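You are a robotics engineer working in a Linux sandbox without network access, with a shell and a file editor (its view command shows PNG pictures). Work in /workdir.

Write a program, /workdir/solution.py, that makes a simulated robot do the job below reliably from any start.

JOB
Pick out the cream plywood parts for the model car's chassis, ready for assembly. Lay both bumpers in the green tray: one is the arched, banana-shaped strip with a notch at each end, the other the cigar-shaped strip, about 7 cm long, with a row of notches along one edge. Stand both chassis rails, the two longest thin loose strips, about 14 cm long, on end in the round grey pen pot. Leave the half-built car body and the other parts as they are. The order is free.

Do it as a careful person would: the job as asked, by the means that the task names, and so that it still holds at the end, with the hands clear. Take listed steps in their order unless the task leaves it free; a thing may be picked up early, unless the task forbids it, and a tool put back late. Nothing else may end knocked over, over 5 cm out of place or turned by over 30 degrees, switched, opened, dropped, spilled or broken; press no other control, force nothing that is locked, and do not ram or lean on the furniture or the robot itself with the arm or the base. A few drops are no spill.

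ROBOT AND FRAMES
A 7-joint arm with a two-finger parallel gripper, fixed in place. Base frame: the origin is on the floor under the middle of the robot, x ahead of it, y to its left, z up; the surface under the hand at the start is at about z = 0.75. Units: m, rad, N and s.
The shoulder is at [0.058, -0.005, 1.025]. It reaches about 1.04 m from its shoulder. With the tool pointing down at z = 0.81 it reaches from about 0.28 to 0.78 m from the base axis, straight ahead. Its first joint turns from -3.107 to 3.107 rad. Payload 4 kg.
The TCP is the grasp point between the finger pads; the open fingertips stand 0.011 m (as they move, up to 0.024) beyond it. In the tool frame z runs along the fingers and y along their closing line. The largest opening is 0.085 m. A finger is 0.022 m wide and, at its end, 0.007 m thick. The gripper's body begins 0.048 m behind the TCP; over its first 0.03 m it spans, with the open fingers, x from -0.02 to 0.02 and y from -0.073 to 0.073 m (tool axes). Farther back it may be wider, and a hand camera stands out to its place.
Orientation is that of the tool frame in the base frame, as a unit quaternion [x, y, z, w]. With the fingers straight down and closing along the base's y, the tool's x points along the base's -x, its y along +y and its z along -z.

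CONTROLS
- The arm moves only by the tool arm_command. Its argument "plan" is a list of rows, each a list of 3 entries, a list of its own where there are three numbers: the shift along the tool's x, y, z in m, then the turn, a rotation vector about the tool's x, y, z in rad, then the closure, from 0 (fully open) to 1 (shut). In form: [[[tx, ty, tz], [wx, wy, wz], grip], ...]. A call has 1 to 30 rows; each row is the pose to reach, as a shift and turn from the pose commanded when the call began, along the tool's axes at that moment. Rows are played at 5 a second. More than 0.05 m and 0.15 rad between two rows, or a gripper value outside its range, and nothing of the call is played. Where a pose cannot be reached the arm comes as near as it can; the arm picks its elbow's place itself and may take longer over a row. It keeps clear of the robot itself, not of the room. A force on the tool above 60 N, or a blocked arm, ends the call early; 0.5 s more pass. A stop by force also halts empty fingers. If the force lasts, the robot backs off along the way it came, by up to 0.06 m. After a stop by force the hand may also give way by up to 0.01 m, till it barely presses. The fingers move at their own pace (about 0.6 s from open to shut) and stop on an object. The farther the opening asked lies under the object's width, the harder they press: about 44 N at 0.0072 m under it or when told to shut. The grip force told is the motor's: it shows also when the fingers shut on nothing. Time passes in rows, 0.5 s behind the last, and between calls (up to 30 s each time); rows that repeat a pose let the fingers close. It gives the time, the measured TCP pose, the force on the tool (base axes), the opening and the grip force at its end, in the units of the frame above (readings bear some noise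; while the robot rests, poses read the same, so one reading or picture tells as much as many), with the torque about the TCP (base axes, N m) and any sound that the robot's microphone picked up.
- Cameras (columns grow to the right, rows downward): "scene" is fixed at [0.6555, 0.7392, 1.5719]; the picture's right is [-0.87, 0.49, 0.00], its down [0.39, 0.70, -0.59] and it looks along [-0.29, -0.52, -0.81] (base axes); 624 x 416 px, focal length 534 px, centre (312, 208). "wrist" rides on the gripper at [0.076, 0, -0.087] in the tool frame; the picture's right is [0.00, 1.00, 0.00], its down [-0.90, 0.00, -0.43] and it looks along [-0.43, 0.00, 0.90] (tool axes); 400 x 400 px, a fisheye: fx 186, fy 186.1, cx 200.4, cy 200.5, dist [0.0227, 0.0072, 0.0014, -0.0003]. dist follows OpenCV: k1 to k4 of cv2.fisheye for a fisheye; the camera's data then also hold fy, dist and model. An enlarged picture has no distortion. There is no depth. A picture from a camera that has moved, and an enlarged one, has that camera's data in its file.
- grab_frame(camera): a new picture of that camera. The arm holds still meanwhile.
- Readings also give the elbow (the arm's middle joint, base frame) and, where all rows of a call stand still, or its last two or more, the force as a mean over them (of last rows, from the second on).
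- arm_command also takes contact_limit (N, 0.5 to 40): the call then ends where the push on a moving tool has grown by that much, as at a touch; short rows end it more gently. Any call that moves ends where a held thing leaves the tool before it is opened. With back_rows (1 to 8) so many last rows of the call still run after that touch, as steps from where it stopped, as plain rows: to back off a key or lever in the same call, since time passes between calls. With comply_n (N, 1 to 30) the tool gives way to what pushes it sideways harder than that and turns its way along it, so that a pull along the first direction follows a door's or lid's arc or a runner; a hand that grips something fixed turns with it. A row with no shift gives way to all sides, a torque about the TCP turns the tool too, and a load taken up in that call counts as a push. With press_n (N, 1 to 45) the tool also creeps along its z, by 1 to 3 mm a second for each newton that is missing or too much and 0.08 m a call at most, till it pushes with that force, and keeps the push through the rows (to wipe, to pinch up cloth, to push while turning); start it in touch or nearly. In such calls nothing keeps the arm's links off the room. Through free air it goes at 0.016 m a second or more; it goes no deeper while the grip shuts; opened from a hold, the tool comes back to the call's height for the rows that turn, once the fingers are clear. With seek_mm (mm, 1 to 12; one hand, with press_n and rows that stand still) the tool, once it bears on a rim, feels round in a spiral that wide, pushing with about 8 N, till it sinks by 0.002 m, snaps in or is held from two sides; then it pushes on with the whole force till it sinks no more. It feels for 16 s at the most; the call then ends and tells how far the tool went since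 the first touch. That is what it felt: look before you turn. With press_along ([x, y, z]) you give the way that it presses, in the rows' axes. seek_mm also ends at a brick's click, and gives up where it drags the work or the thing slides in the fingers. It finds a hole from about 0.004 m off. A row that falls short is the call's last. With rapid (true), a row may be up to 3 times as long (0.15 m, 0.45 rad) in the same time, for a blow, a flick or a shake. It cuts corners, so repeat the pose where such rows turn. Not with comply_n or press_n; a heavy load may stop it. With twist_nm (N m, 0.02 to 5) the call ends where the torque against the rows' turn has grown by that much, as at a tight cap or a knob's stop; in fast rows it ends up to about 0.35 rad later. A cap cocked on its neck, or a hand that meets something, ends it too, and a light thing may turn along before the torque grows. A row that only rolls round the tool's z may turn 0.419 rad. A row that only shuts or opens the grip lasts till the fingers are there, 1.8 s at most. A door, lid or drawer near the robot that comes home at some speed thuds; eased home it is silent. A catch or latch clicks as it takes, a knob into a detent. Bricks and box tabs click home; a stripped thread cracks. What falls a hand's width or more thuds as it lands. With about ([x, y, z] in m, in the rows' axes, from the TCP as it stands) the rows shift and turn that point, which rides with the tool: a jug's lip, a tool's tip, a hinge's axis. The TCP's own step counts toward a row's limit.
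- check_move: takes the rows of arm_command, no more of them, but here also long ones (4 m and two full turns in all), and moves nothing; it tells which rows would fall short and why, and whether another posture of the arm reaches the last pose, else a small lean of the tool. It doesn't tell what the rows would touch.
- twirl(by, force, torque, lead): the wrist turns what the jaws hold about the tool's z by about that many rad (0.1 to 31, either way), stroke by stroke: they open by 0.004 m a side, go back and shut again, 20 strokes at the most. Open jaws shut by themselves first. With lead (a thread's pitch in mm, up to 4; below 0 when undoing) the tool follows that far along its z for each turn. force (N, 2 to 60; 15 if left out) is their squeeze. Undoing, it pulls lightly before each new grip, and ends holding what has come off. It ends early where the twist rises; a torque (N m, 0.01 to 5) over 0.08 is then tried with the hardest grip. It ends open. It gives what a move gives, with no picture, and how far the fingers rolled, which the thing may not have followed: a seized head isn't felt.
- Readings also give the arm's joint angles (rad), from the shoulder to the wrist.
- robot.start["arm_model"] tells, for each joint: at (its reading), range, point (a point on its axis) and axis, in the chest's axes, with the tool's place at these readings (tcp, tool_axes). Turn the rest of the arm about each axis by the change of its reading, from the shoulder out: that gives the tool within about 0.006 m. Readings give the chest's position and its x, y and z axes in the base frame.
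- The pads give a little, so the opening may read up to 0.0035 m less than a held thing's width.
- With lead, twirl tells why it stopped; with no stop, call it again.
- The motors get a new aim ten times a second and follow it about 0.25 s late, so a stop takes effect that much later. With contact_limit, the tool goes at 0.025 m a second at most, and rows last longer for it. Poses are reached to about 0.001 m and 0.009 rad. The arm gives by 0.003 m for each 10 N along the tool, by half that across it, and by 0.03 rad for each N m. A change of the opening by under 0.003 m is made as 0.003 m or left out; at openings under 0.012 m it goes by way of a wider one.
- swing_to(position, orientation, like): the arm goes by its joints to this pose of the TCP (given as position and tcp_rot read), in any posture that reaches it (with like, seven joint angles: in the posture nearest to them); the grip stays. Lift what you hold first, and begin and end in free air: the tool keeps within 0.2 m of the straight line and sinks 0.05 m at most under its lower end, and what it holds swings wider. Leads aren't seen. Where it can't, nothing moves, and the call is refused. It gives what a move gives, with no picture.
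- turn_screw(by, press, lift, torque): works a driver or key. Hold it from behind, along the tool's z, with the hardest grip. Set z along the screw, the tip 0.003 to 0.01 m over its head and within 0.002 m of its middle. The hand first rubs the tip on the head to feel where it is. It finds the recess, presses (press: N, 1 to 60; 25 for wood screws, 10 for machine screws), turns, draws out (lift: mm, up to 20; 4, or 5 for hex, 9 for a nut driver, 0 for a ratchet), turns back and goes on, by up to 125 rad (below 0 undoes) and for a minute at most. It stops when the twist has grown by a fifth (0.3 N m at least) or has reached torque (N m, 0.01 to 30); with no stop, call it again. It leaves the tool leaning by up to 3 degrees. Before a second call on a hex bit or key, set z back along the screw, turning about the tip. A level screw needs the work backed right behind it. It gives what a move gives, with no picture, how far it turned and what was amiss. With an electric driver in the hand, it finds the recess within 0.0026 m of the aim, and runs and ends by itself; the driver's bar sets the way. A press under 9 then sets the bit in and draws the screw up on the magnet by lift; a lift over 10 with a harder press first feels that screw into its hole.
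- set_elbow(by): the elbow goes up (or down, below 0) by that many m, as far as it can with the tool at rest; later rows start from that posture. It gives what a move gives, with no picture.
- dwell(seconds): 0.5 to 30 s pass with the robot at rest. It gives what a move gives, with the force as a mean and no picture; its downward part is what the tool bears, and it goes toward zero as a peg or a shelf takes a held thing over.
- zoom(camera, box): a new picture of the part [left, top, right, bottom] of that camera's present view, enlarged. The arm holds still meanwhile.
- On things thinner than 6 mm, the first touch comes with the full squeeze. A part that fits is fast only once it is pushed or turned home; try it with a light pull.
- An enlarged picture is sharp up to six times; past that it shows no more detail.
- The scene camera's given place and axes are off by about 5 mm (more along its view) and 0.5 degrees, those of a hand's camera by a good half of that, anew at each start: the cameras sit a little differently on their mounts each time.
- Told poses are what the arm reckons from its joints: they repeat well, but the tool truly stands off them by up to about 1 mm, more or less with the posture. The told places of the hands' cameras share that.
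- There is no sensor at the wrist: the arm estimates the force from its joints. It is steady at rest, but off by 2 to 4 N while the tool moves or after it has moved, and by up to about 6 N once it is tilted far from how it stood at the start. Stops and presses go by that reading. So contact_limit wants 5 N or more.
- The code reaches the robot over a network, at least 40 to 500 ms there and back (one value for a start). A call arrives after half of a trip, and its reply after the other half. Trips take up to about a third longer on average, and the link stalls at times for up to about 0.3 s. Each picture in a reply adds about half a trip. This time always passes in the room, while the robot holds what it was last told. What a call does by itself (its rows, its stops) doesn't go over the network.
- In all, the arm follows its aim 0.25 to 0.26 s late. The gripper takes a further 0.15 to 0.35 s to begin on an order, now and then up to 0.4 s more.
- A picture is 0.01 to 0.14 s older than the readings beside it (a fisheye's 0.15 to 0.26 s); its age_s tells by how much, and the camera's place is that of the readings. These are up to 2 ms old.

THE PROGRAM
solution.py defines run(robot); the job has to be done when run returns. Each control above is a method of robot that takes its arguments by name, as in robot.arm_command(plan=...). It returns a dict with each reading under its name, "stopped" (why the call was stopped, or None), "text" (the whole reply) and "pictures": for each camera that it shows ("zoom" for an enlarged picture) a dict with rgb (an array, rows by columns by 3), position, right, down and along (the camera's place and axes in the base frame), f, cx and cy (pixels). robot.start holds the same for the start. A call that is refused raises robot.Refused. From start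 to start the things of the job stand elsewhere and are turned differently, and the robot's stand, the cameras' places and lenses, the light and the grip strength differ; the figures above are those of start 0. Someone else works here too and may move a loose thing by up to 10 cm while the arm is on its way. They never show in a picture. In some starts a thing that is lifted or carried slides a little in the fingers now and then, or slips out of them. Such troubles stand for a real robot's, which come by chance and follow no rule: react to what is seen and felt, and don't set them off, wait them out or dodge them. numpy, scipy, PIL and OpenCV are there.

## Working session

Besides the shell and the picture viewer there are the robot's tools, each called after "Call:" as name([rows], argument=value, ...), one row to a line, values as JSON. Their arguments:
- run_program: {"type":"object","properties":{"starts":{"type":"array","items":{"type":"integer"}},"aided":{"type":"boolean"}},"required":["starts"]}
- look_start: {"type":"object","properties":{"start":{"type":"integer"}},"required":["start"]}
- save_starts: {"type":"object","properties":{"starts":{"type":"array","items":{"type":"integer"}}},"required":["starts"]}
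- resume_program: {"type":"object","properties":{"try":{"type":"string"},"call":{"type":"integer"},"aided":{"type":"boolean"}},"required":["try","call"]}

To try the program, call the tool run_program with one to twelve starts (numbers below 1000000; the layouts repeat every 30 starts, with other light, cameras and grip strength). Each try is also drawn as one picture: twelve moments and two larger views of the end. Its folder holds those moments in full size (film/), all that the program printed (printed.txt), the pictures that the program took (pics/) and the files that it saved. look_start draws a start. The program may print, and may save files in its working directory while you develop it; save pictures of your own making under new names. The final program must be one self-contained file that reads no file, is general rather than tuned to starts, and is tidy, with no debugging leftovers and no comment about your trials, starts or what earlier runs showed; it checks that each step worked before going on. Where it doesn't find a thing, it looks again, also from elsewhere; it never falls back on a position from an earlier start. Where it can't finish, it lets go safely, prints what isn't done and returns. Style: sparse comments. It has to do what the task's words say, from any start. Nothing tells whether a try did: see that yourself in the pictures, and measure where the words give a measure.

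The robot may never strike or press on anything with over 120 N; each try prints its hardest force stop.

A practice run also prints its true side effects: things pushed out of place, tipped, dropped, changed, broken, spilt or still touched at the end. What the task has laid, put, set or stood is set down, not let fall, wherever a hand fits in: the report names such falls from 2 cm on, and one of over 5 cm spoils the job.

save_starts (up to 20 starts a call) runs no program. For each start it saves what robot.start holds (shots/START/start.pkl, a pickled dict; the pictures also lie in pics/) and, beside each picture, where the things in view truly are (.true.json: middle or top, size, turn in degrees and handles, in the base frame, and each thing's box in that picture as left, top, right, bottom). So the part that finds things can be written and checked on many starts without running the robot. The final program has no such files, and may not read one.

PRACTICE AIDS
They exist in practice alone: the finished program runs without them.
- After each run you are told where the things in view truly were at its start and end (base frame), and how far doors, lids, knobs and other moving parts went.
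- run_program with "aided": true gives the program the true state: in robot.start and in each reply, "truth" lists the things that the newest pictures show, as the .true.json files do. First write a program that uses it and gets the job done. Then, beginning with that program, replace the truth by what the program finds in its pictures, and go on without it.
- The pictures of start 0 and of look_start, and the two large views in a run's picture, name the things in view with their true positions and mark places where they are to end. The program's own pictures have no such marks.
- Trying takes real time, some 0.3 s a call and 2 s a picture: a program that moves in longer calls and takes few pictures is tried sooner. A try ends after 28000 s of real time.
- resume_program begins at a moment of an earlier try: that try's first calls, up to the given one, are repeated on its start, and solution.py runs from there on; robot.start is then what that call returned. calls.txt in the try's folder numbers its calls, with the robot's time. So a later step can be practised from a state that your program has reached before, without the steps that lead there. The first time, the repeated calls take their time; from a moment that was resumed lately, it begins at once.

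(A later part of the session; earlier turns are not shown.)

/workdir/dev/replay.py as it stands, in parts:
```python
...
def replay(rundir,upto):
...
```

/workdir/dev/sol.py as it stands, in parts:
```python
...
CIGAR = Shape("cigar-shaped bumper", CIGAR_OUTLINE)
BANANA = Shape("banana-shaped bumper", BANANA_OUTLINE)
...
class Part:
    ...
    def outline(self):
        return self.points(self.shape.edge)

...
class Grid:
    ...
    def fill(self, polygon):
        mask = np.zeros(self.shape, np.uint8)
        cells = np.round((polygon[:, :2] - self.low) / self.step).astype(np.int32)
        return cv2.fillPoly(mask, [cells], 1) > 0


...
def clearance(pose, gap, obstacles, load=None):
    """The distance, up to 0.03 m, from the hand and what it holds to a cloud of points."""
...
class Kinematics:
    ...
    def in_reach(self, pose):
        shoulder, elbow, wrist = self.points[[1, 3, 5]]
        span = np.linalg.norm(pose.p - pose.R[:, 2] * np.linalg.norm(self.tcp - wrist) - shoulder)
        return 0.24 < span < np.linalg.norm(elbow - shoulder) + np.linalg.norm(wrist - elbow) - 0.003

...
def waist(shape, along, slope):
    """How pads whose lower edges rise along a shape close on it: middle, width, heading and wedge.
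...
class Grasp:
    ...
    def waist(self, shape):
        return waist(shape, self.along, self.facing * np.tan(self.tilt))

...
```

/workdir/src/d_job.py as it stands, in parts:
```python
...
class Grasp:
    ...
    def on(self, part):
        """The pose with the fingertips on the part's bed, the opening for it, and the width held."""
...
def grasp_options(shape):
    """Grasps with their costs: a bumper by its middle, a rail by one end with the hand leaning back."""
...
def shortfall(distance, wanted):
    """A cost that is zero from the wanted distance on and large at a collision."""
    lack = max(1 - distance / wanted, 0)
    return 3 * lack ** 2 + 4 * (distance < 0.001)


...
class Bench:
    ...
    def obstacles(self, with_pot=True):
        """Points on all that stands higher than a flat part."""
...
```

```bash
cd /workdir; for d in 008 009 010; do echo == $d; cut -c1-200 runs/${d}_start0/printed.txt; done; tail -60 runs/010_start0/solution.py
```

```text
== 008
empty -5 0 touch -0.0001635159661619312 | z=0.7748 Fz=-0.4 gap=0.0237 g=0.1 | z=0.7748 Fz=-0.4 gap=0.0237 g=0.1 | z=0.7751 Fz=-1.1 gap=0.0136 g=0.1
part 0 0 touch -0.00019649724287829073 | z=0.7739 Fz=-0.1 gap=0.0244 g=0.2 | z=0.7739 Fz=-0.1 gap=0.0244 g=0.2 | z=0.7742 Fz=-2.0 gap=0.0163 g=16.9
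part 5 0 touch -0.0003635159661620202 | z=0.7746 Fz=0.6 gap=0.0248 g=0.2 | z=0.7746 Fz=0.6 gap=0.0248 g=0.2 | z=0.7750 Fz=1.2 gap=0.0163 g=16.2
part 10 0 touch -0.000140547259560031 | z=0.7755 Fz=0.5 gap=0.0248 g=0.3 | z=0.7755 Fz=0.5 gap=0.0248 g=0.3 | z=0.7759 Fz=1.3 gap=0.0163 g=16.4
part -10 0 touch -0.000340547259560009 | z=0.7753 Fz=0.3 gap=0.0244 g=0.1 | z=0.7753 Fz=0.3 gap=0.0244 g=0.1 | z=0.7757 Fz=1.2 gap=0.0161 g=16.6
part 18 0 touch -0.0005163176608519171 | z=0.7758 Fz=0.4 gap=0.0253 g=0.1 | z=0.7758 Fz=0.4 gap=0.0253 g=0.1 | z=0.7761 Fz=1.9 gap=0.0163 g=16.7
part 0 0.002 touch -9.649724287830175e-05 | z=0.7740 Fz=0.8 gap=0.0244 g=0.4 | z=0.7739 Fz=2.8 gap=0.0244 g=0.1 | z=0.7740 Fz=1.9 gap=0.0163 g=16.8
part -5 0.002 touch -0.0001635159661619312 | z=0.7748 Fz=-0.5 gap=0.0248 g=0.4 | z=0.7747 Fz=1.9 gap=0.0248 g=0.1 | z=0.7774 Fz=-0.5 gap=0.0147 g=0.1
== 009
cigar- tilt 0 along 0.0 lean 0 w 0.0166 | dz=-0.2 Fz=0.3 gap=0.0237 g=0.1 | dz=0.1 Fz=0.0 gap=0.0163 g=17.3 | dz=0.1 Fz=0.0 gap=0.0163 g=44.2
moved 0.0163
cigar- tilt -5 along 0 lean 0 w 0.0166 | dz=0.0 Fz=-0.7 gap=0.0253 g=0.1 | dz=2.3 Fz=2.6 gap=0.012 g=2.2 | 
cigar- tilt -3 along 0 lean 0 w 0.0166 | dz=-0.2 Fz=0.0 gap=0.0244 g=0.0 | dz=2.8 Fz=-0.7 gap=0.0147 g=0.1 | 
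cigar- tilt -7 along 0 lean 0 w 0.0166 | dz=-0.4 Fz=2.1 gap=0.0248 g=0.0 | dz=0.0 Fz=1.7 gap=0.0161 g=17.2 | dz=0.0 Fz=1.9 gap=0.0161 g=43.9
cigar- tilt -5 along -0.008 lean 0 w 0.0166 | dz=0.7 Fz=3.3 gap=0.0248 g=0.3 | dz=2.2 Fz=4.9 gap=0.014 g=0.8 | 
cigar- tilt 5 along 0.008 lean 0 w 0.0166 | dz=-0.3 Fz=-0.5 gap=0.0248 g=0.2 | dz=0.2 Fz=-0.2 gap=0.0163 g=17.1 | dz=-0.1 Fz=0.1 gap=0.0163 g=43.5
cigar- tilt 0 along 0.008 lean 0 w 0.0166 | dz=-0.4 Fz=2.2 gap=0.0248 g=0.0 | dz=0.0 Fz=2.7 gap=0.0163 g=16.4 | dz=0.0 Fz=2.8 gap=0.0163 g=43.5
cigar- tilt 0 along -0.008 lean 0 w 0.0166 | dz=2.3 Fz=3.9 gap=0.0253 g=0.3 | dz=2.7 Fz=3.0 gap=0.0131 g=0.0 | 
cigar- tilt -18 along 0 lean 0 w 0.0166 | dz=-0.2 Fz=0.9 gap=0.0239 g=0.0 | dz=0.1 Fz=1.6 gap=0.0161 g=17.6 | dz=0.1 Fz=1.8 gap=0.0161 g=43.6
cigar- tilt 28 along 0 lean 0 w 0.0166 | dz=-0.2 Fz=-0.4 gap=0.0248 g=0.1 | dz=-0.0 Fz=1.7 gap=0.0163 g=16.4 | dz=-0.0 Fz=2.2 gap=0.0163 g=44.2
Traceback (most recent call last):
  File "solution.py", line 1272, in run
    trial(cigar, tilt, along)
    ~~~~~^^^^^^^^^^^^^^^^^^^^
  File "solution.py", line 1258, in trial
    arm.go(arm.pose.shifted(0.008 * UP), pose.shifted(0.008 * UP), pose.shifted(0.002 * UP), pose.shifted(-0.0003 * UP))
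    ~~~~~~^^^^^^^^^^^^^^^^^^^^^^^^^^^^^^^^^^^^^^^^^^^^^^^^^^^^^^^^^^^^^^^^^^^^^^^^^^^^^^^^^^^^^^^^^^^^^^^^^^^^^^^^^^^^^^
  File "solution.py", line 669, in go
    raise Mishap("the arm fell short")
<run_path>.Mishap: the arm fell short
== 010
cigar- tilt 0 along 0.0 lean 0 w 0.0166 | dz=-0.2 Fz=0.3 gap=0.0237 g=0.1 | dz=0.1 Fz=0.0 gap=0.0163 g=17.3 | dz=0.1 Fz=0.0 gap=0.0163 g=44.2
moved 0.0163
cigar- tilt -1 along 0 lean 0 w 0.0166 | dz=-0.3 Fz=1.1 gap=0.0253 g=0.1 | dz=0.1 Fz=-0.8 gap=0.0163 g=16.8 | dz=0.1 Fz=-0.9 gap=0.0163 g=43.7
cigar- tilt 1 along 0 lean 0 w 0.0166 | dz=0.5 Fz=-0.4 gap=0.0253 g=0.1 | dz=0.3 Fz=-0.3 gap=0.0163 g=16.3 | dz=0.3 Fz=-0.3 gap=0.0163 g=43.5
cigar- tilt 3 along 0 lean 0 w 0.0166 | dz=-0.3 Fz=-0.4 gap=0.0253 g=0.1 | dz=-0.2 Fz=-0.4 gap=0.0163 g=16.7 | dz=-0.0 Fz=-0.1 gap=0.0163 g=44.1
cigar- tilt 0 along -0.008 lean 0 w 0.0166 | dz=0.0 Fz=-0.5 gap=0.0253 g=0.1 | dz=0.3 Fz=-1.2 gap=0.0163 g=16.8 | dz=0.4 Fz=-1.2 gap=0.0163 g=43.5
cigar- tilt -2 along 0 lean 0 w 0.0166 | dz=-0.2 Fz=-0.5 gap=0.0253 g=0.1 | dz=0.3 Fz=-0.1 gap=0.0163 g=10.4 | dz=2.3 Fz=2.0 gap=0.0 g=33.6
cigar- tilt 10 along 0 lean 0 w 0.0166 | dz=2.2 Fz=4.4 gap=0.0248 g=0.2 | dz=2.4 Fz=3.4 gap=0.014 g=0.4 | 
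cigar- tilt 10 along 0 lean 5 w 0.0166 | dz=-0.4 Fz=-0.2 gap=0.0248 g=0.1 | dz=0.3 Fz=0.6 gap=0.014 g=0.4 | 
cigar- tilt 10 along 0 lean -5 w 0.0166 | dz=-0.3 Fz=0.2 gap=0.0253 g=0.0 | dz=0.4 Fz=1.8 gap=0.0136 g=0.1 | 
cigar- tilt 10 along 0.012 lean 0 w 0.0163 | dz=-0.4 Fz=0.8 gap=0.0248 g=0.1 | dz=0.0 Fz=1.2 gap=0.0161 g=17.4 | dz=0.0 Fz=-0.9 gap=0.0161 g=44.4
cigar- tilt -10 along -0.012 lean 0 w 0.0164 | dz=-0.4 Fz=1.0 gap=0.0248 g=0.2 | dz=0.1 Fz=-1.3 gap=0.0161 g=17.1 | dz=-0.1 Fz=1.3 gap=0.0161 g=43.9
cigar- tilt -5 along 0 lean 0 w 0.0166 | dz=-0.3 Fz=0.6 gap=0.0248 g=0.2 | dz=2.7 Fz=0.6 gap=0.0147 g=0.1 | 
banana tilt 0 along 0 lean 0 w 0.0158 | dz=-0.3 Fz=-0.2 gap=0.0248 g=0.2 | dz=0.6 Fz=1.5 gap=0.0156 g=16.1 | dz=0.7 Fz=2.1 gap=0.0156 g=43.8
banana tilt 10 along 0 lean 0 w 0.0150 | dz=-0.3 Fz=0.7 gap=0.0244 g=0.2 | dz=0.2 Fz=-0.3 gap=0.0145 g=17.0 | dz=0.2 Fz=0.4 gap=0.0145 g=43.4
banana tilt 18 along 0 lean 0 w 0.0148 | dz=-0.3 Fz=-0.2 gap=0.0232 g=0.0 | dz=0.1 Fz=0.3 gap=0.0145 g=16.8 | dz=0.1 Fz=0.5 gap=0.0145 g=43.3
banana tilt -10 along 0 lean 0 w 0.0150 | dz=-0.2 Fz=0.6 gap=0.0232 g=0.4 | dz=0.1 Fz=1.4 gap=0.0152 g=16.8 | dz=0.1 Fz=2.4 gap=0.0152 g=43.5
banana tilt 0 along 0.008 lean 0 w 0.0188 | dz=-0.4 Fz=0.4 gap=0.0269 g=0.5 | dz=0.0 Fz=2.4 gap=0.0163 g=0.9 | 
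banana tilt 0 along -0.008 lean 0 w 0.0195 | dz=2.3 Fz=2.0 gap=0.0271 g=0.6 | dz=3.0 Fz=3.0 gap=0.0161 g=0.0 | 
banana tilt 10 along 0.008 lean 0 w 0.0165 | dz=-0.3 Fz=0.4 gap=0.0244 g=0.2 | dz=-0.1 Fz=1.6 gap=0.0147 g=4.8 | 
banana tilt 10 along -0.008 lean 0 w 0.0164 | dz=-0.3 Fz=1.0 gap=0.0244 g=0.2 | dz=0.0 Fz=1.9 gap=0.0147 g=20.5 | dz=0.0 Fz=1.9 gap=0.0147 g=43.3
banana tilt 28 along 0 lean 0 w 0.0147 | dz=-0.3 Fz=0.9 gap=0.0216 g=0.5 | dz=-0.1 Fz=2.0 gap=0.0147 g=16.1 | dz=-0.1 Fz=2.1 gap=0.0147 g=43.7
banana tilt 5 along 0 lean 0 w 0.0158 | dz=-0.3 Fz=0.3 gap=0.0237 g=0.2 | dz=-0.0 Fz=1.8 gap=0.0152 g=16.9 | dz=0.3 Fz=2.5 gap=0.0147 g=44.1
banana tilt 0 along 0.012 lean 0 w 0.0210 | dz=-0.3 Fz=-0.5 gap=0.0288 g=0.1 | dz=0.2 Fz=1.1 gap=0.0179 g=0.6 | 
banana tilt 10 along 0.018 lean 0 w 0.0209 | dz=-0.2 Fz=0.5 gap=0.0288 g=0.2 | dz=0.3 Fz=2.0 gap=0.0179 g=0.1 | 
banana tilt -5 along 0 lean 0 w 0.0158 | dz=-0.3 Fz=0.0 gap=0.0239 g=0.1 | dz=2.3 Fz=4.2 gap=0.0129 g=0.1 | 
                grasp = self.choose_grasp(part, view, failed if unmoved else [])
                failed.append(grasp)
                self.pick(part, grasp, unmoved)
                self.deliver()
                self.leads[shape] = self.leads[shape][1:]
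                return True
            except (Mishap, self.robot.Refused) as trouble:
                print(f"{shape.name}: {trouble}; trying again")
                self.recover()
        return False

    def run(self):
        self.survey()
        self.check_tray()
        self.check_pot()
        for shape in (CIGAR, BANANA):
            self.fetch(shape)
            self.check_tray()
        for _ in range(2):
            self.fetch(RAIL)
            self.check_pot()
        print("laid", [s.name for s in self.laid], "stood", self.stood, len(self.standing))


def run(robot):
    Job(robot).run()
MODEL0 = {'arm_model': {'at': [-0.45972, 0.36652, -1.01578, 1.48336, 0.31102, 1.46259, 2.58221], 'range': [[-3.05433, 3.05433], [-2.19911, 2.19911], [-3.05433, 3.05433], [0.03491, 2.53073], [-3.05433, 3.05433], [-2.04204, 2.04204], [-3.05433, 3.05433]], 'point': [[0.06, 0.0, -0.1284], [0.0576, -0.0048, 0.0], [0.1224, -0.044, 0.1964], [0.1869, -0.0722, 0.3947], [0.3595, 0.043, 0.3745], [0.4487, 0.099, 0.3632], [0.4488, 0.0994, 0.1957]], 'axis': [[0.0, 0.0, 1.0], [0.4436, 0.8962, 0.0], [-0.3212, 0.159, -0.9336], [-0.4773, 0.8242, 0.3046], [-0.8428, -0.5275, 0.1066], [-0.5305, 0.8477, 0.0005], [-0.001, -0.0011, 1.0]], 'slides': [False, False, False, False, False, False, False], 'tcp': [0.4489, 0.0995, 0.0537], 'tool_axes': [[-1.0, 0.0002, -0.001], [0.0002, 1.0, 0.0011], [0.001, 0.0011, -1.0]]}, 'chest axes': [[1.0, 0.0004, 0.0], [-0.0004, 1.0, 0.0], [0.0, 0.0, 1.0]], 'chest position': [0.0, 0.0001, 1.0247]}

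def run(robot):
    robot.start.update({k: v for k, v in MODEL0.items() if k not in robot.start})
    arm = Arm(robot); arm.closure = 0.7105882308062386
    last = {}
    real = robot.arm_command
    class R:
        Refused = robot.Refused
        def arm_command(s, **kw):
            r = real(**kw); last.update(r); return r
    arm.robot = R()
    def st(z): return f"dz={1000 * (arm.measured.p[2] - z):.1f} Fz={last['ft_force'][2]} gap={arm.gap} g={last['grasp_force']}"
    def trial(part, tilt, along=0.0, lean=0, keep=False):
        pose, gap, width = Grasp(along, 1, np.radians(tilt), np.radians(lean)).on(part)
        arm.closure = 1 - gap / FULL_GAP
        arm.go(arm.pose.shifted(0.008 * UP), pose.shifted(0.008 * UP), pose.shifted(0.002 * UP), pose.shifted(-0.0003 * UP))
        z = pose.p[2]; a = st(z)
        arm.grip(width - 0.003); b = st(z); c = ''
        if last['grasp_force'] > 8:
            arm.grip(0); c = st(z)
        print(part.shape.name[:6], 'tilt', tilt, 'along', along, 'lean', lean, 'w %.4f' % width, '|', a, '|', b, '|', c, flush=True)
        if not keep: arm.grip(gap)
    cigar = lying(CIGAR, np.array([0.578, 0.4045, FACE]), np.radians(33.7), 1)
    trial(cigar, 0, keep=True)
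    by = np.array([-0.09, -0.09, 0]); p = arm.pose
    arm.go(p.shifted(0.02 * UP), p.shifted(0.02 * UP + by), p.shifted(by + 0.002 * UP), p.shifted(by), step=0.015); print('moved', arm.gap)
    arm.grip(0.025)
    cigar = replace(cigar, centre=cigar.centre + by)
    for tilt, along, lean in ((-1, 0, 0), (1, 0, 0), (3, 0, 0), (0, -0.008, 0), (-2, 0, 0), (10, 0, 0), (10, 0, 5), (10, 0, -5), (10, 0.012, 0), (-10, -0.012, 0), (-5, 0, 0)):
        trial(cigar, tilt, along, lean)
    banana = lying(BANANA, np.array([0.572, 0.4452, FACE]), np.radians(-3.7), 1)
    for tilt, along in ((0, 0), (10, 0), (18, 0), (-10, 0), (0, 0.008), (0, -0.008), (10, 0.008), (10, -0.008), (28, 0), (5, 0), (0, 0.012), (10, 0.018), (-5, 0)):
        trial(banana, tilt, along)
```

```bash
cd /workdir; cat dev/build.sh; ls dev; cat dev/t7.py; cat runs/019_start7/printed.txt | head -30; cat runs/019_start7/calls.txt | head -20
```

```text
#!/bin/bash
cd /workdir; cat src/a_head.py src/b_vision.py src/c_arm.py src/d_job.py > dev/sol.py
if [ "$1" = final ]; then cp dev/sol.py solution.py; else cat dev/sol.py dev/wrap.py > solution.py; fi
python3 -c "import ast;ast.parse(open('solution.py').read())"; wc -l solution.py; date
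build.sh
col.py
drop25.pkl
drops.py
e1.py
e2.py
geo.py
lib0.py
mkpoly.py
model0.py
o.png
ov.py
ov2.py
polys.pkl
potset.pkl
potset.py
replay.py
s.png
s2.png
scenes0.png
scenes1.png
scenes2.png
scenes3.png
sheet.py
showlog.py
sol.py
solution_keep.py
src_v3
t1.py
t10.py
t11.py
t12.py
t13.py
t14.py
t15.py
t16.py
t17.py
t2.py
t3.py
t4.py
t5.py
t6.py
t7.py
t8.py
t9.py
tr.sh
wrap.py
x1.py
import sys,pickle; sys.path.insert(0,'/workdir/dev')
from sol import *
np.set_printoptions(precision=1,suppress=True,linewidth=160)
log=pickle.load(open(sys.argv[1]+'/log.pkl','rb')); last=None; out=[]
for n,(name,kw,r) in enumerate(log):
    if not isinstance(r,dict) or 'position' not in r or name=='dwell': continue
    if r['grasp_force']<8 or r['finger_gap']<0.005:
        if out: print(' '.join(out)); print(); out=[]
        continue
    R=Rotation.from_quat(r['tcp_rot']).as_matrix(); p=np.array(r['position'])
    c=[t for t in r.get('truth',[]) if 'rail' in t['name'] or 'bumper' in t['name']]
    if not c: continue
    t=min(c,key=lambda t:np.linalg.norm(np.array(t['centre'])-p)+(0.1 if abs(t['centre'][2]-0.81)<0.002 and t['tilt']>50 and t['tilt']<58 else 0))
    l=(np.array(t['centre'])-p)@R*1000
    if not out: out.append(t['name'][:7]+' g=%.0f'%r['grasp_force'])
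    if len(sys.argv)>2 and n%int(sys.argv[2]): continue
    out.append(f"#{n}({l[0]:.0f},{l[1]:.0f},{l[2]:.0f})")
#68 banana-shaped bumper: the part slipped out of the fingers
#84 banana-shaped bumper: it is not where it was
#266 Not seen in place: banana-shaped bumper
#266 cpu 201
1 0.3 s grab_frame
2 1.6 s zoom
3 12.4 s zoom
4 29.2 s arm_command
5 30.9 s arm_command
6 32.0 s arm_command
7 33.7 s dwell
8 34.1 s zoom
9 36.1 s arm_command
10 37.8 s dwell
11 38.2 s zoom
12 38.9 s grab_frame
13 41.7 s dwell
14 42.1 s zoom
15 46.2 s arm_command
16 46.5 s grab_frame
17 50.2 s arm_command
18 50.5 s grab_frame
19 57.1 s dwell
20 57.5 s zoom
```

```bash
cd /workdir; cat dev/t4.py; cat dev/replay.py; cd dev; python - <<'EOF'
from sol import *
for shape in (BANANA,CIGAR):
  print(shape.name)
  for x in (-12,-8,-4,0,4,8,12):
    print(x, ' | '.join('%+3d: w%.1f sk%+3.0f wd%.2f'%(t, 1000*waist(shape,x/1000,np.tan(np.radians(t)))[1], np.degrees(waist(shape,x/1000,np.tan(np.radians(t)))[2]), waist(shape,x/1000,np.tan(np.radians(t)))[3]) for t in (-29,-21,-14,-9,9,14,21,29)))
EOF
```

```text
from replay import *
job=replay(sys.argv[1],int(sys.argv[2]))
part,view,failed=job.args['choose_grasp']
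flat,tall=litter(view,part),job.bench.obstacles()
potonly=tall[np.linalg.norm(tall[:,:2]-job.bench.pot,axis=1)<0.042]
rest=job.bench.obstacles(False)
rows=[]
for cost,g in grasp_options(part.shape):
    pose,gap,_=g.on(part)
    a,b=clearance(pose,gap,flat),clearance(pose,gap,tall)
    rows.append((cost+shortfall(a,0.004)+shortfall(b,0.012),cost,g.along,g.facing,np.degrees(g.tilt),a,b,clearance(pose,gap,potonly),clearance(pose,gap,rest)))
for r in sorted(rows)[:25]: print(np.array(r))
im=(job.bench.solid.sum(0)*28).astype(np.uint8)
cv2.imwrite('dev/o.png',cv2.resize(im,None,fx=2,fy=2)[::-1])
import sys, pickle, numpy as np, cv2
sys.path.insert(0,'dev'); import sol; from sol import *
np.set_printoptions(precision=4,suppress=True,linewidth=160)
class Done(BaseException): pass
class Fake:
    class Refused(Exception): pass
    def __init__(s, rundir, upto):
        s.log=pickle.load(open(rundir+'/log.pkl','rb')); s.start=s.log[0][2]; s.n=0; s.upto=upto
    def __getattr__(s,name):
        def call(**kw):
            s.n+=1
            if s.n>=s.upto: raise Done
            nm,k,r=s.log[s.n]
            assert nm==name,(s.n,nm,name)
            if isinstance(r,str): raise s.Refused(r)
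            return r
        return call
def replay(rundir,upto):
    job=Job(Fake(rundir,upto)); job.args={}
    for n in ('choose_grasp','deliveries','pick'):
        def mk(n,f):
            def g(*a,**k): job.args[n]=a; return f(*a,**k)
            return g
        setattr(job,n,mk(n,getattr(job,n)))
    try: job.run()
    except Done: pass
    return job
banana-shaped bumper
-12 -29: w14.8 sk +8 wd0.49 | -21: w15.0 sk+10 wd0.70 | -14: w15.5 sk+10 wd2.96 |  -9: w17.1 sk+12 wd2.36 |  +9: w17.5 sk+16 wd1.75 | +14: w15.8 sk+10 wd0.00 | +21: w15.0 sk+10 wd0.25 | +29: w14.9 sk +8 wd0.03
-8 -29: w14.5 sk +4 wd0.24 | -21: w14.8 sk +4 wd0.36 | -14: w15.0 sk +4 wd1.06 |  -9: w15.8 sk +6 wd5.07 |  +9: w15.7 sk +8 wd1.51 | +14: w14.9 sk +6 wd0.49 | +21: w14.8 sk +6 wd0.13 | +29: w14.6 sk +6 wd0.11
-4 -29: w14.6 sk +2 wd0.16 | -21: w14.6 sk +2 wd0.29 | -14: w14.8 sk +2 wd0.53 |  -9: w15.4 sk +2 wd1.86 |  +9: w15.4 sk +4 wd1.28 | +14: w14.9 sk +2 wd0.28 | +21: w14.7 sk +2 wd0.17 | +29: w14.6 sk +2 wd0.11
0 -29: w14.7 sk +0 wd0.00 | -21: w14.8 sk +0 wd0.00 | -14: w15.0 sk +0 wd0.06 |  -9: w15.4 sk +0 wd0.60 |  +9: w15.2 sk +0 wd1.32 | +14: w14.9 sk +0 wd0.50 | +21: w14.7 sk +0 wd0.22 | +29: w14.7 sk +0 wd0.12
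4 -29: w15.0 sk +0 wd0.00 | -21: w15.0 sk -2 wd0.00 | -14: w15.3 sk -4 wd0.32 |  -9: w15.7 sk -4 wd0.92 |  +9: w15.7 sk -4 wd1.03 | +14: w15.3 sk -2 wd0.58 | +21: w15.1 sk +0 wd0.42 | +29: w14.9 sk +0 wd0.27
8 -29: w15.3 sk -4 wd0.00 | -21: w15.5 sk -4 wd0.00 | -14: w15.8 sk -4 wd0.00 |  -9: w16.5 sk -8 wd0.90 |  +9: w16.4 sk -4 wd5.13 | +14: w15.7 sk -4 wd1.05 | +21: w15.3 sk -6 wd0.34 | +29: w15.2 sk -4 wd0.25
12 -29: w15.9 sk -4 wd0.00 | -21: w16.1 sk -4 wd0.00 | -14: w16.4 sk-10 wd0.00 |  -9: w18.0 sk-12 wd0.00 |  +9: w17.0 sk-12 wd3.25 | +14: w16.3 sk -6 wd3.11 | +21: w15.9 sk -4 wd0.93 | +29: w15.6 sk -6 wd0.43
cigar-shaped bumper
-12 -29: w15.9 sk +0 wd0.00 | -21: w16.0 sk +0 wd0.00 | -14: w16.3 sk +0 wd0.00 |  -9: w16.4 sk +0 wd0.00 |  +9: w16.4 sk +0 wd0.22 | +14: w16.1 sk +0 wd0.31 | +21: w15.9 sk +0 wd0.29 | +29: w15.8 sk +0 wd0.19
-8 -29: w16.3 sk +0 wd0.00 | -21: w16.4 sk +0 wd0.00 | -14: w16.4 sk +0 wd0.00 |  -9: w16.4 sk +2 wd0.00 |  +9: w16.4 sk +2 wd0.12 | +14: w16.4 sk +0 wd0.14 | +21: w16.3 sk +0 wd0.09 | +29: w16.2 sk +0 wd0.11
-4 -29: w16.5 sk +0 wd0.00 | -21: w16.4 sk +2 wd0.00 | -14: w16.4 sk +2 wd0.00 |  -9: w16.6 sk +0 wd0.00 |  +9: w16.5 sk +2 wd0.10 | +14: w16.4 sk +2 wd0.06 | +21: w16.5 sk +0 wd0.07 | +29: w16.4 sk +0 wd0.06
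0 -29: w16.5 sk +2 wd0.00 | -21: w16.5 sk +2 wd0.00 | -14: w16.6 sk +0 wd0.00 |  -9: w16.6 sk +0 wd0.00 |  +9: w16.6 sk +0 wd0.00 | +14: w16.5 sk +2 wd0.06 | +21: w16.5 sk +2 wd0.04 | +29: w16.4 sk +2 wd0.03
4 -29: w16.5 sk +0 wd0.03 | -21: w16.5 sk +0 wd0.05 | -14: w16.5 sk +0 wd0.06 |  -9: w16.6 sk +0 wd0.00 |  +9: w16.6 sk +0 wd0.00 | +14: w16.5 sk +0 wd0.00 | +21: w16.5 sk +0 wd0.00 | +29: w16.5 sk +0 wd0.00
8 -29: w16.1 sk +0 wd0.14 | -21: w16.3 sk +0 wd0.11 | -14: w16.4 sk +0 wd0.08 |  -9: w16.5 sk +0 wd0.09 |  +9: w16.5 sk +0 wd0.00 | +14: w16.5 sk +0 wd0.00 | +21: w16.4 sk +0 wd0.00 | +29: w16.2 sk +0 wd0.00
12 -29: w15.8 sk +0 wd0.17 | -21: w15.9 sk +0 wd0.24 | -14: w16.1 sk +0 wd0.32 |  -9: w16.4 sk +0 wd0.15 |  +9: w16.5 sk +0 wd0.00 | +14: w16.2 sk +0 wd0.00 | +21: w16.0 sk +0 wd0.00 | +29: w15.9 sk +0 wd0.00
```

```bash
cd /workdir; time python dev/t4.py runs/019_start7 55; python dev/t4.py runs/019_start5 56 2>&1 | tail -26;  grep -n "choose_grasp" -B1 runs/019_start5/trace.txt | cut -c1-150
```

```text
Traceback (most recent call last):
  File "/workdir/dev/t4.py", line 4, in <module>
    flat,tall=litter(view,part),job.bench.obstacles()
              ~~~~~~^^^^^^^^^^^
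  File "/workdir/dev/sol.py", line 421, in litter
    taken = (view.top(np.maximum(view.bare, view.green), grid, z) < 0.5) & view.sees(at_height(grid.xy, z))
             ^^^^^^^^
AttributeError: 'numpy.ndarray' object has no attribute 'top'
57-   #25 check every row is in reach
58: choose_grasp -> Grasp(along=0.0, facing=1, tilt=np.float64(0.3665191429188092)) (2.2s)
--
112-   #59 check every row is in reach
113: choose_grasp -> Grasp(along=0.012, facing=1, tilt=np.float64(0.15707963267948966)) (1.1s)
--
176-   #98 check every row is in reach
177: choose_grasp -> Grasp(along=-0.049, facing=1, tilt=np.float64(0.5235987755982988)) (1.4s)
--
235-   #134 check every row is in reach
236: choose_grasp -> Grasp(along=-0.049, facing=1, tilt=np.float64(0.5235987755982988)) (1.6s)Traceback (most recent call last):
  File "/workdir/dev/t4.py", line 4, in <module>
    flat,tall=litter(view,part),job.bench.obstacles()
              ~~~~~~^^^^^^^^^^^
  File "/workdir/dev/sol.py", line 421, in litter
    taken = (view.top(np.maximum(view.bare, view.green), grid, z) < 0.5) & view.sees(at_height(grid.xy, z))
             ^^^^^^^^
AttributeError: 'numpy.ndarray' object has no attribute 'top'

real	0m59.423s
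user	0m58.754s
sys	0m0.728s
```

View /workdir/runs/019_start7/film.png

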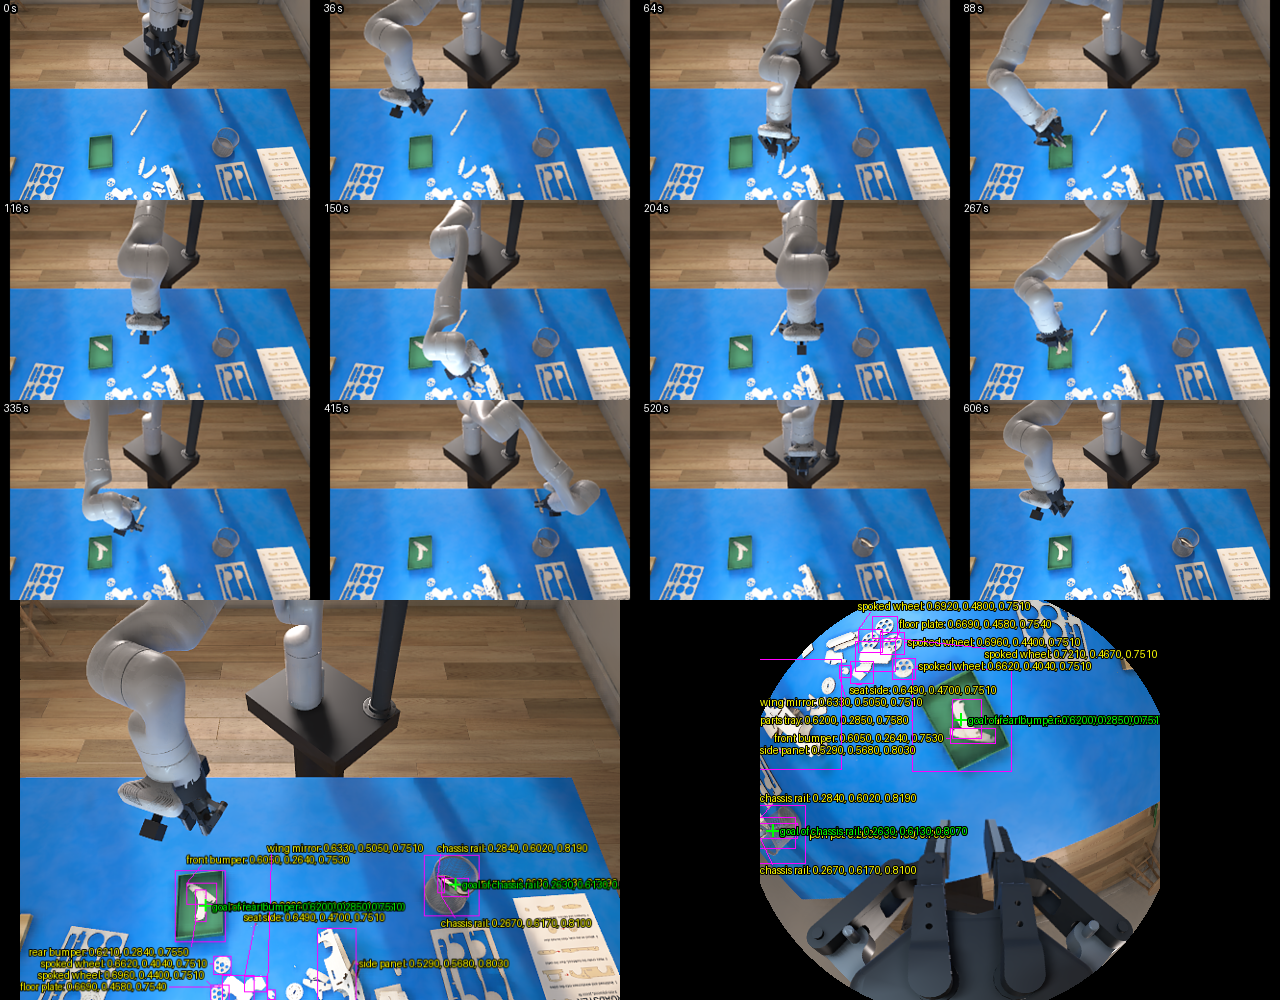

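```bash
cd /workdir; cat > dev/t4.py <<'EOF'
from replay import *
job=replay(sys.argv[1],int(sys.argv[2]))
part,flat,failed=job.args['choose_grasp']
tall=job.bench.obstacles()
pickle.dump((part,flat,tall,job.bench.solid,job.bench.grid,job.bench.levels),open('/workdir/dev/g.pkl','wb'))
rows=[]
for cost,g in grasp_options(part.shape):
    pose,gap,_=g.on(part)
    a,b=clearance(pose,gap,flat),clearance(pose,gap,tall)
    rows.append((cost+shortfall(a,0.004)+shortfall(b,0.012),cost,g.along,g.facing,np.degrees(g.tilt),a,b,job.arm.kinematics.in_reach(pose)))
print(part)
for r in sorted(rows)[:40]: print(np.array(r))
im=(job.bench.solid.sum(0)*28).astype(np.uint8)
cv2.imwrite('dev/o.png',cv2.resize(im,None,fx=2,fy=2)[::-1])
EOF
python dev/t4.py runs/019_start7 55
```

```text
Part(shape=<sol.Shape object at 0x7f92970d8190>, centre=array([0.5376, 0.4801, 0.753 ]), axes=array([[ 0.9976,  0.0695,  0.    ],
       [-0.0695,  0.9976,  0.    ],
       [ 0.    ,  0.    ,  1.    ]]), score=np.float64(0.9748205512582456))
[ 0.2371  0.      0.     -1.     21.      0.0115  0.0086  0.    ]
[ 0.6     0.6     0.008  -1.     14.      0.011   0.0123  0.    ]
[ 0.7159  0.25    0.004  -1.     21.      0.0101  0.0073  0.    ]
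[ 0.9238  0.85    0.012  -1.     14.      0.0089  0.0101  1.    ]
[ 1.3533  1.1698  0.004  -1.     14.      0.0105  0.009   1.    ]
[ 1.55    1.55    0.012  -1.      9.      0.0062  0.0169  1.    ]
[ 1.6644  0.1     0.     -1.     14.      0.011   0.0033  0.    ]
[ 2.0631  0.5     0.008  -1.     21.      0.0108  0.0033  0.    ]
[ 2.2587  0.9231 -0.004  -1.     21.      0.0143  0.004   0.    ]
[ 2.4639  1.55    0.012   1.     -9.      0.0062  0.0054  1.    ]
[ 3.0597  1.3265 -0.008  -1.     29.      0.0175  0.0029  0.    ]
[ 3.5054  1.4934 -0.008  -1.     21.      0.0175  0.0022  0.    ]
[ 4.5495  2.9446  0.     -1.      9.      0.0103  0.0032  1.    ]
[ 4.5495  2.9446  0.      1.     -9.      0.0103  0.0032  1.    ]
[ 4.6051  2.1621 -0.004  -1.     14.      0.0135  0.0012  1.    ]
[ 4.7208  2.772  -0.012  -1.     29.      0.0183  0.0023  0.    ]
[ 4.8762  4.8762  0.008  -1.      9.      0.0108  0.0127  1.    ]
[ 5.3527  4.7219  0.004  -1.      9.      0.0107  0.0065  1.    ]
[ 5.6707  4.7219  0.004   1.     -9.      0.0107  0.0053  1.    ]
[ 5.7843  4.8762  0.008   1.     -9.      0.0108  0.0054  1.    ]
[ 7.942   0.6876 -0.004  -1.     29.      0.0143 -0.0005  0.    ]
[ 7.9467  0.75    0.012  -1.     21.      0.0116 -0.0004  0.    ]
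[  8.911    0.1      0.       1.     -14.       0.011   -0.0032   0.    ]
[  9.4199   0.6      0.008    1.     -14.       0.011   -0.0032   0.    ]
[  9.4564   0.85     0.012    1.     -14.       0.0089  -0.0029   1.    ]
[ 9.4879  0.4     0.     -1.     29.      0.0115 -0.0036  0.    ]
[  9.8909   1.1698   0.004    1.     -14.       0.0105  -0.0031   1.    ]
[ 10.7326   2.1621  -0.004    1.     -14.       0.0135  -0.0028   1.    ]
[11.1296  3.358  -0.012  -1.     21.      0.017  -0.0015  0.    ]
[ 11.788    3.358   -0.012    1.     -21.       0.017   -0.0026   0.    ]
[ 12.0107   0.3195   0.      -1.     -21.       0.014   -0.0072   1.    ]
[12.0107  0.3195  0.      1.     21.      0.014  -0.0072  1.    ]
[12.2709  0.65    0.004  -1.     29.      0.01   -0.0071  0.    ]
[12.3535  4.9151 -0.008  -1.     14.      0.0167 -0.0008  1.    ]
[12.4302  0.9     0.008  -1.     29.      0.0106 -0.007   0.    ]
[12.595   0.9716 -0.004   1.     14.      0.0136 -0.0071  1.    ]
[ 12.595    0.9716  -0.004   -1.     -14.       0.0136  -0.0071   1.    ]
[ 12.7791   0.353   -0.004   -1.     -21.       0.0152  -0.0081   1.    ]
[12.7791  0.353  -0.004   1.     21.      0.0152 -0.0081  1.    ]
[ 13.0235   0.6876  -0.004    1.     -29.       0.0143  -0.008    0.    ]
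```

```bash
cd /workdir; python - <<'EOF'
import pickle,cv2,numpy as np,sys
sys.path.insert(0,'dev'); from sol import *
part,flat,tall,solid,grid,levels=pickle.load(open('dev/g.pkl','rb'))
log=pickle.load(open('runs/019_start7/log.pkl','rb'))
ims=[]
for n in (52,54,59,62,77):
    p=log[n][2]['pictures']; p=list(p.values())[0]
    ims.append(cv2.resize(np.array(p['rgb'])[...,::-1].astype(np.uint8),(500,500)))
c=((part.centre[:2]-grid.low)/grid.step).astype(int)
im=(solid.sum(0)*28).astype(np.uint8); im=cv2.cvtColor(im,cv2.COLOR_GRAY2BGR); im[grid.fill(part.outline())]=(0,0,255)
im=im[c[1]-40:c[1]+70,c[0]-55:c[0]+55]
ims.append(cv2.resize(im[::-1],(500,500),interpolation=cv2.INTER_NEAREST))
cv2.imwrite('dev/o.png',np.vstack([np.hstack(ims[:3]),np.hstack(ims[3:])]))
EOF
```

```text
(no output)
```

View /workdir/dev/o.png

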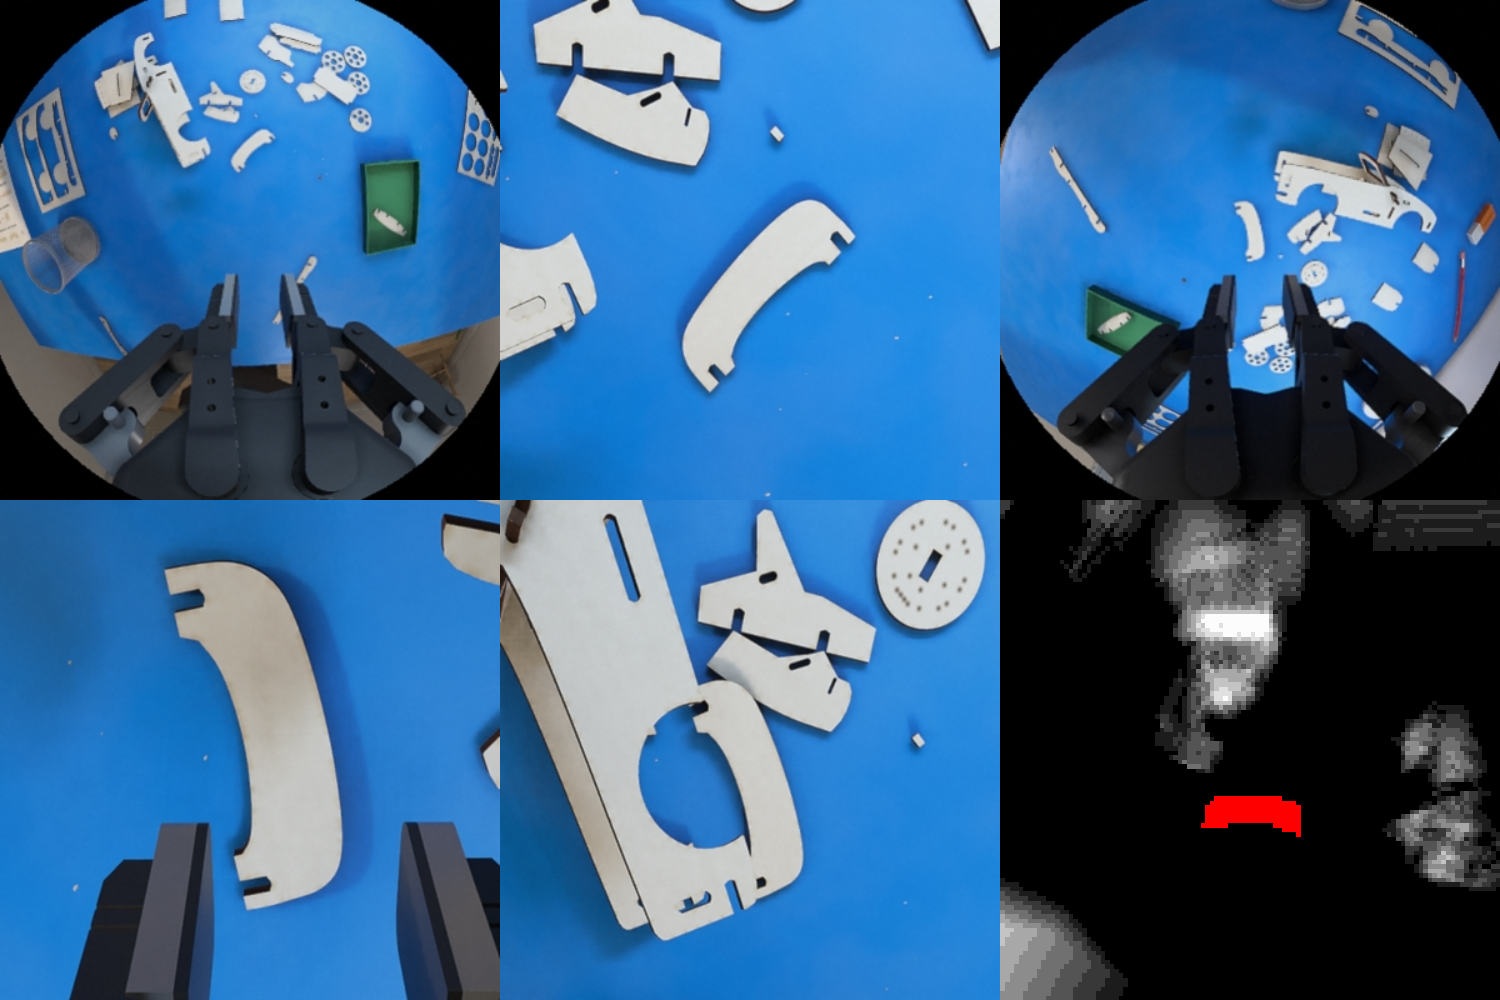

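```bash
cd /workdir; for r in 019_start5 019_start7 019_start26 019_start9; do echo == $r; python dev/t7.py runs/$r | cut -c1-400; done; python - <<'EOF'
import pickle
for s in (5,9):
  log=pickle.load(open(f'/workdir/runs/019_start{s}/log.pkl','rb'))
  print([(t['name'],t.get('centre'),t.get('yaw')) for t in log[0][2]['truth'] if 'centre' in t])
EOF
```

```text
== 019_start5
front b g=18 #35(-8,-0,24) #36(-8,0,24) #37(-8,-0,24) #41(-8,0,24) #45(-8,-0,24) #46(-8,0,24) #47(-8,-0,24)

rear bu g=16 #69(-16,4,22) #70(-16,4,22) #71(-17,3,22) #75(-17,3,23) #80(-16,3,22) #84(-16,3,23) #85(-16,3,22) #86(-16,3,23)

chassis g=17 #108(33,1,48) #109(33,1,48) #110(33,1,48) #114(32,1,48) #118(33,1,48) #119(33,2,48) #120(32,1,48)

chassis g=17 #144(36,0,49) #145(35,0,49) #146(35,0,48) #150(35,-0,49) #154(35,1,49) #155(35,0,48) #156(36,0,48)

== 019_start7
front b g=18 #31(-9,0,24) #32(-9,0,24) #33(-8,-0,24) #37(-9,0,24) #41(-8,1,24) #42(-9,0,24) #43(-9,0,24)

rear bu g=17 #66(8,-5,26) #67(8,-5,26)

rear bu g=20 #102(-6,-2,22) #103(-6,-3,22) #104(-6,-2,22) #108(-5,-3,22) #112(-6,-3,23) #113(-6,-3,23) #114(-6,-4,23) #116(-6,-3,22) #120(-6,-3,22) #121(-6,-3,22) #122(-6,-3,22)

chassis g=19 #147(37,-1,41) #148(38,-1,41) #149(38,-1,41) #153(34,-1,47) #158(34,-1,47) #162(34,-0,47) #163(34,-0,47) #164(34,-1,47)

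chassis g=20 #190(32,0,48) #191(32,0,48) #192(33,-0,48) #196(33,-0,48) #200(33,-1,48) #201(33,-1,48) #202(32,-1,48)

== 019_start26
front b g=20 #51(2,-1,25) #52(2,-2,25) #53(2,-1,25) #57(1,-1,26) #61(1,-1,25)

rear bu g=18 #88(-15,5,22) #89(-15,4,22)

rear bu g=17 #106(-19,5,22) #107(-19,5,22) #108(-19,5,22) #112(-18,3,21) #116(-18,4,21) #117(-18,3,22) #118(-18,3,23)

chassis g=18 #141(28,-1,46) #142(28,-1,46) #143(28,-0,45)

chassis g=19 #168(39,0,52) #169(39,0,52) #170(39,1,52) #174(39,0,52) #178(39,0,53) #179(39,1,52) #180(39,-0,51)

chassis g=18 #210(32,-0,48) #211(32,-0,48) #212(32,0,47) #216(29,2,46) #220(29,2,46) #221(29,1,46) #222(29,2,45)

== 019_start9
front b g=19 #33(-6,-0,25) #34(-6,-0,25) #35(-7,-0,24) #39(-6,-0,24) #43(-6,-0,24) #44(-6,-0,25) #45(-6,-0,24)

rear bu g=18 #68(-4,-3,25) #69(-4,-3,25) #70(-5,-3,25) #74(-5,-3,24) #75(-5,-3,24) #76(-5,-3,25) #80(-5,-3,24) #81(-5,-3,24) #82(-5,-3,25)

chassis g=18 #105(28,1,54) #106(28,1,54) #107(28,0,53) #111(29,1,53) #115(28,1,53) #116(28,1,53) #117(28,0,53)

chassis g=17 #140(35,0,50) #141(35,0,50) #142(35,1,49) #146(35,0,49) #147(35,0,49) #151(34,1,49) #152(34,-0,49) #153(34,0,49)

[('front bumper', [0.577, 0.403, 0.751], 33.0), ('rear bumper', [0.571, 0.444, 0.751], -4.0), ('chassis rail', [0.367, 0.174, 0.751], -79.0), ('pen pot', [0.435, 0.461, 0.799], 39.0), ('chassis rail', [0.094, 0.387, 0.751], 149.0)]
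[('front bumper', [0.643, -0.123, 0.751], -12.0), ('rear bumper', [0.667, -0.09, 0.751], -49.0), ('chassis rail', [0.473, -0.366, 0.751], 79.0), ('pen pot', [0.564, 0.118, 0.799], -173.0), ('chassis rail', [0.323, -0.019, 0.751], -121.0)]
```

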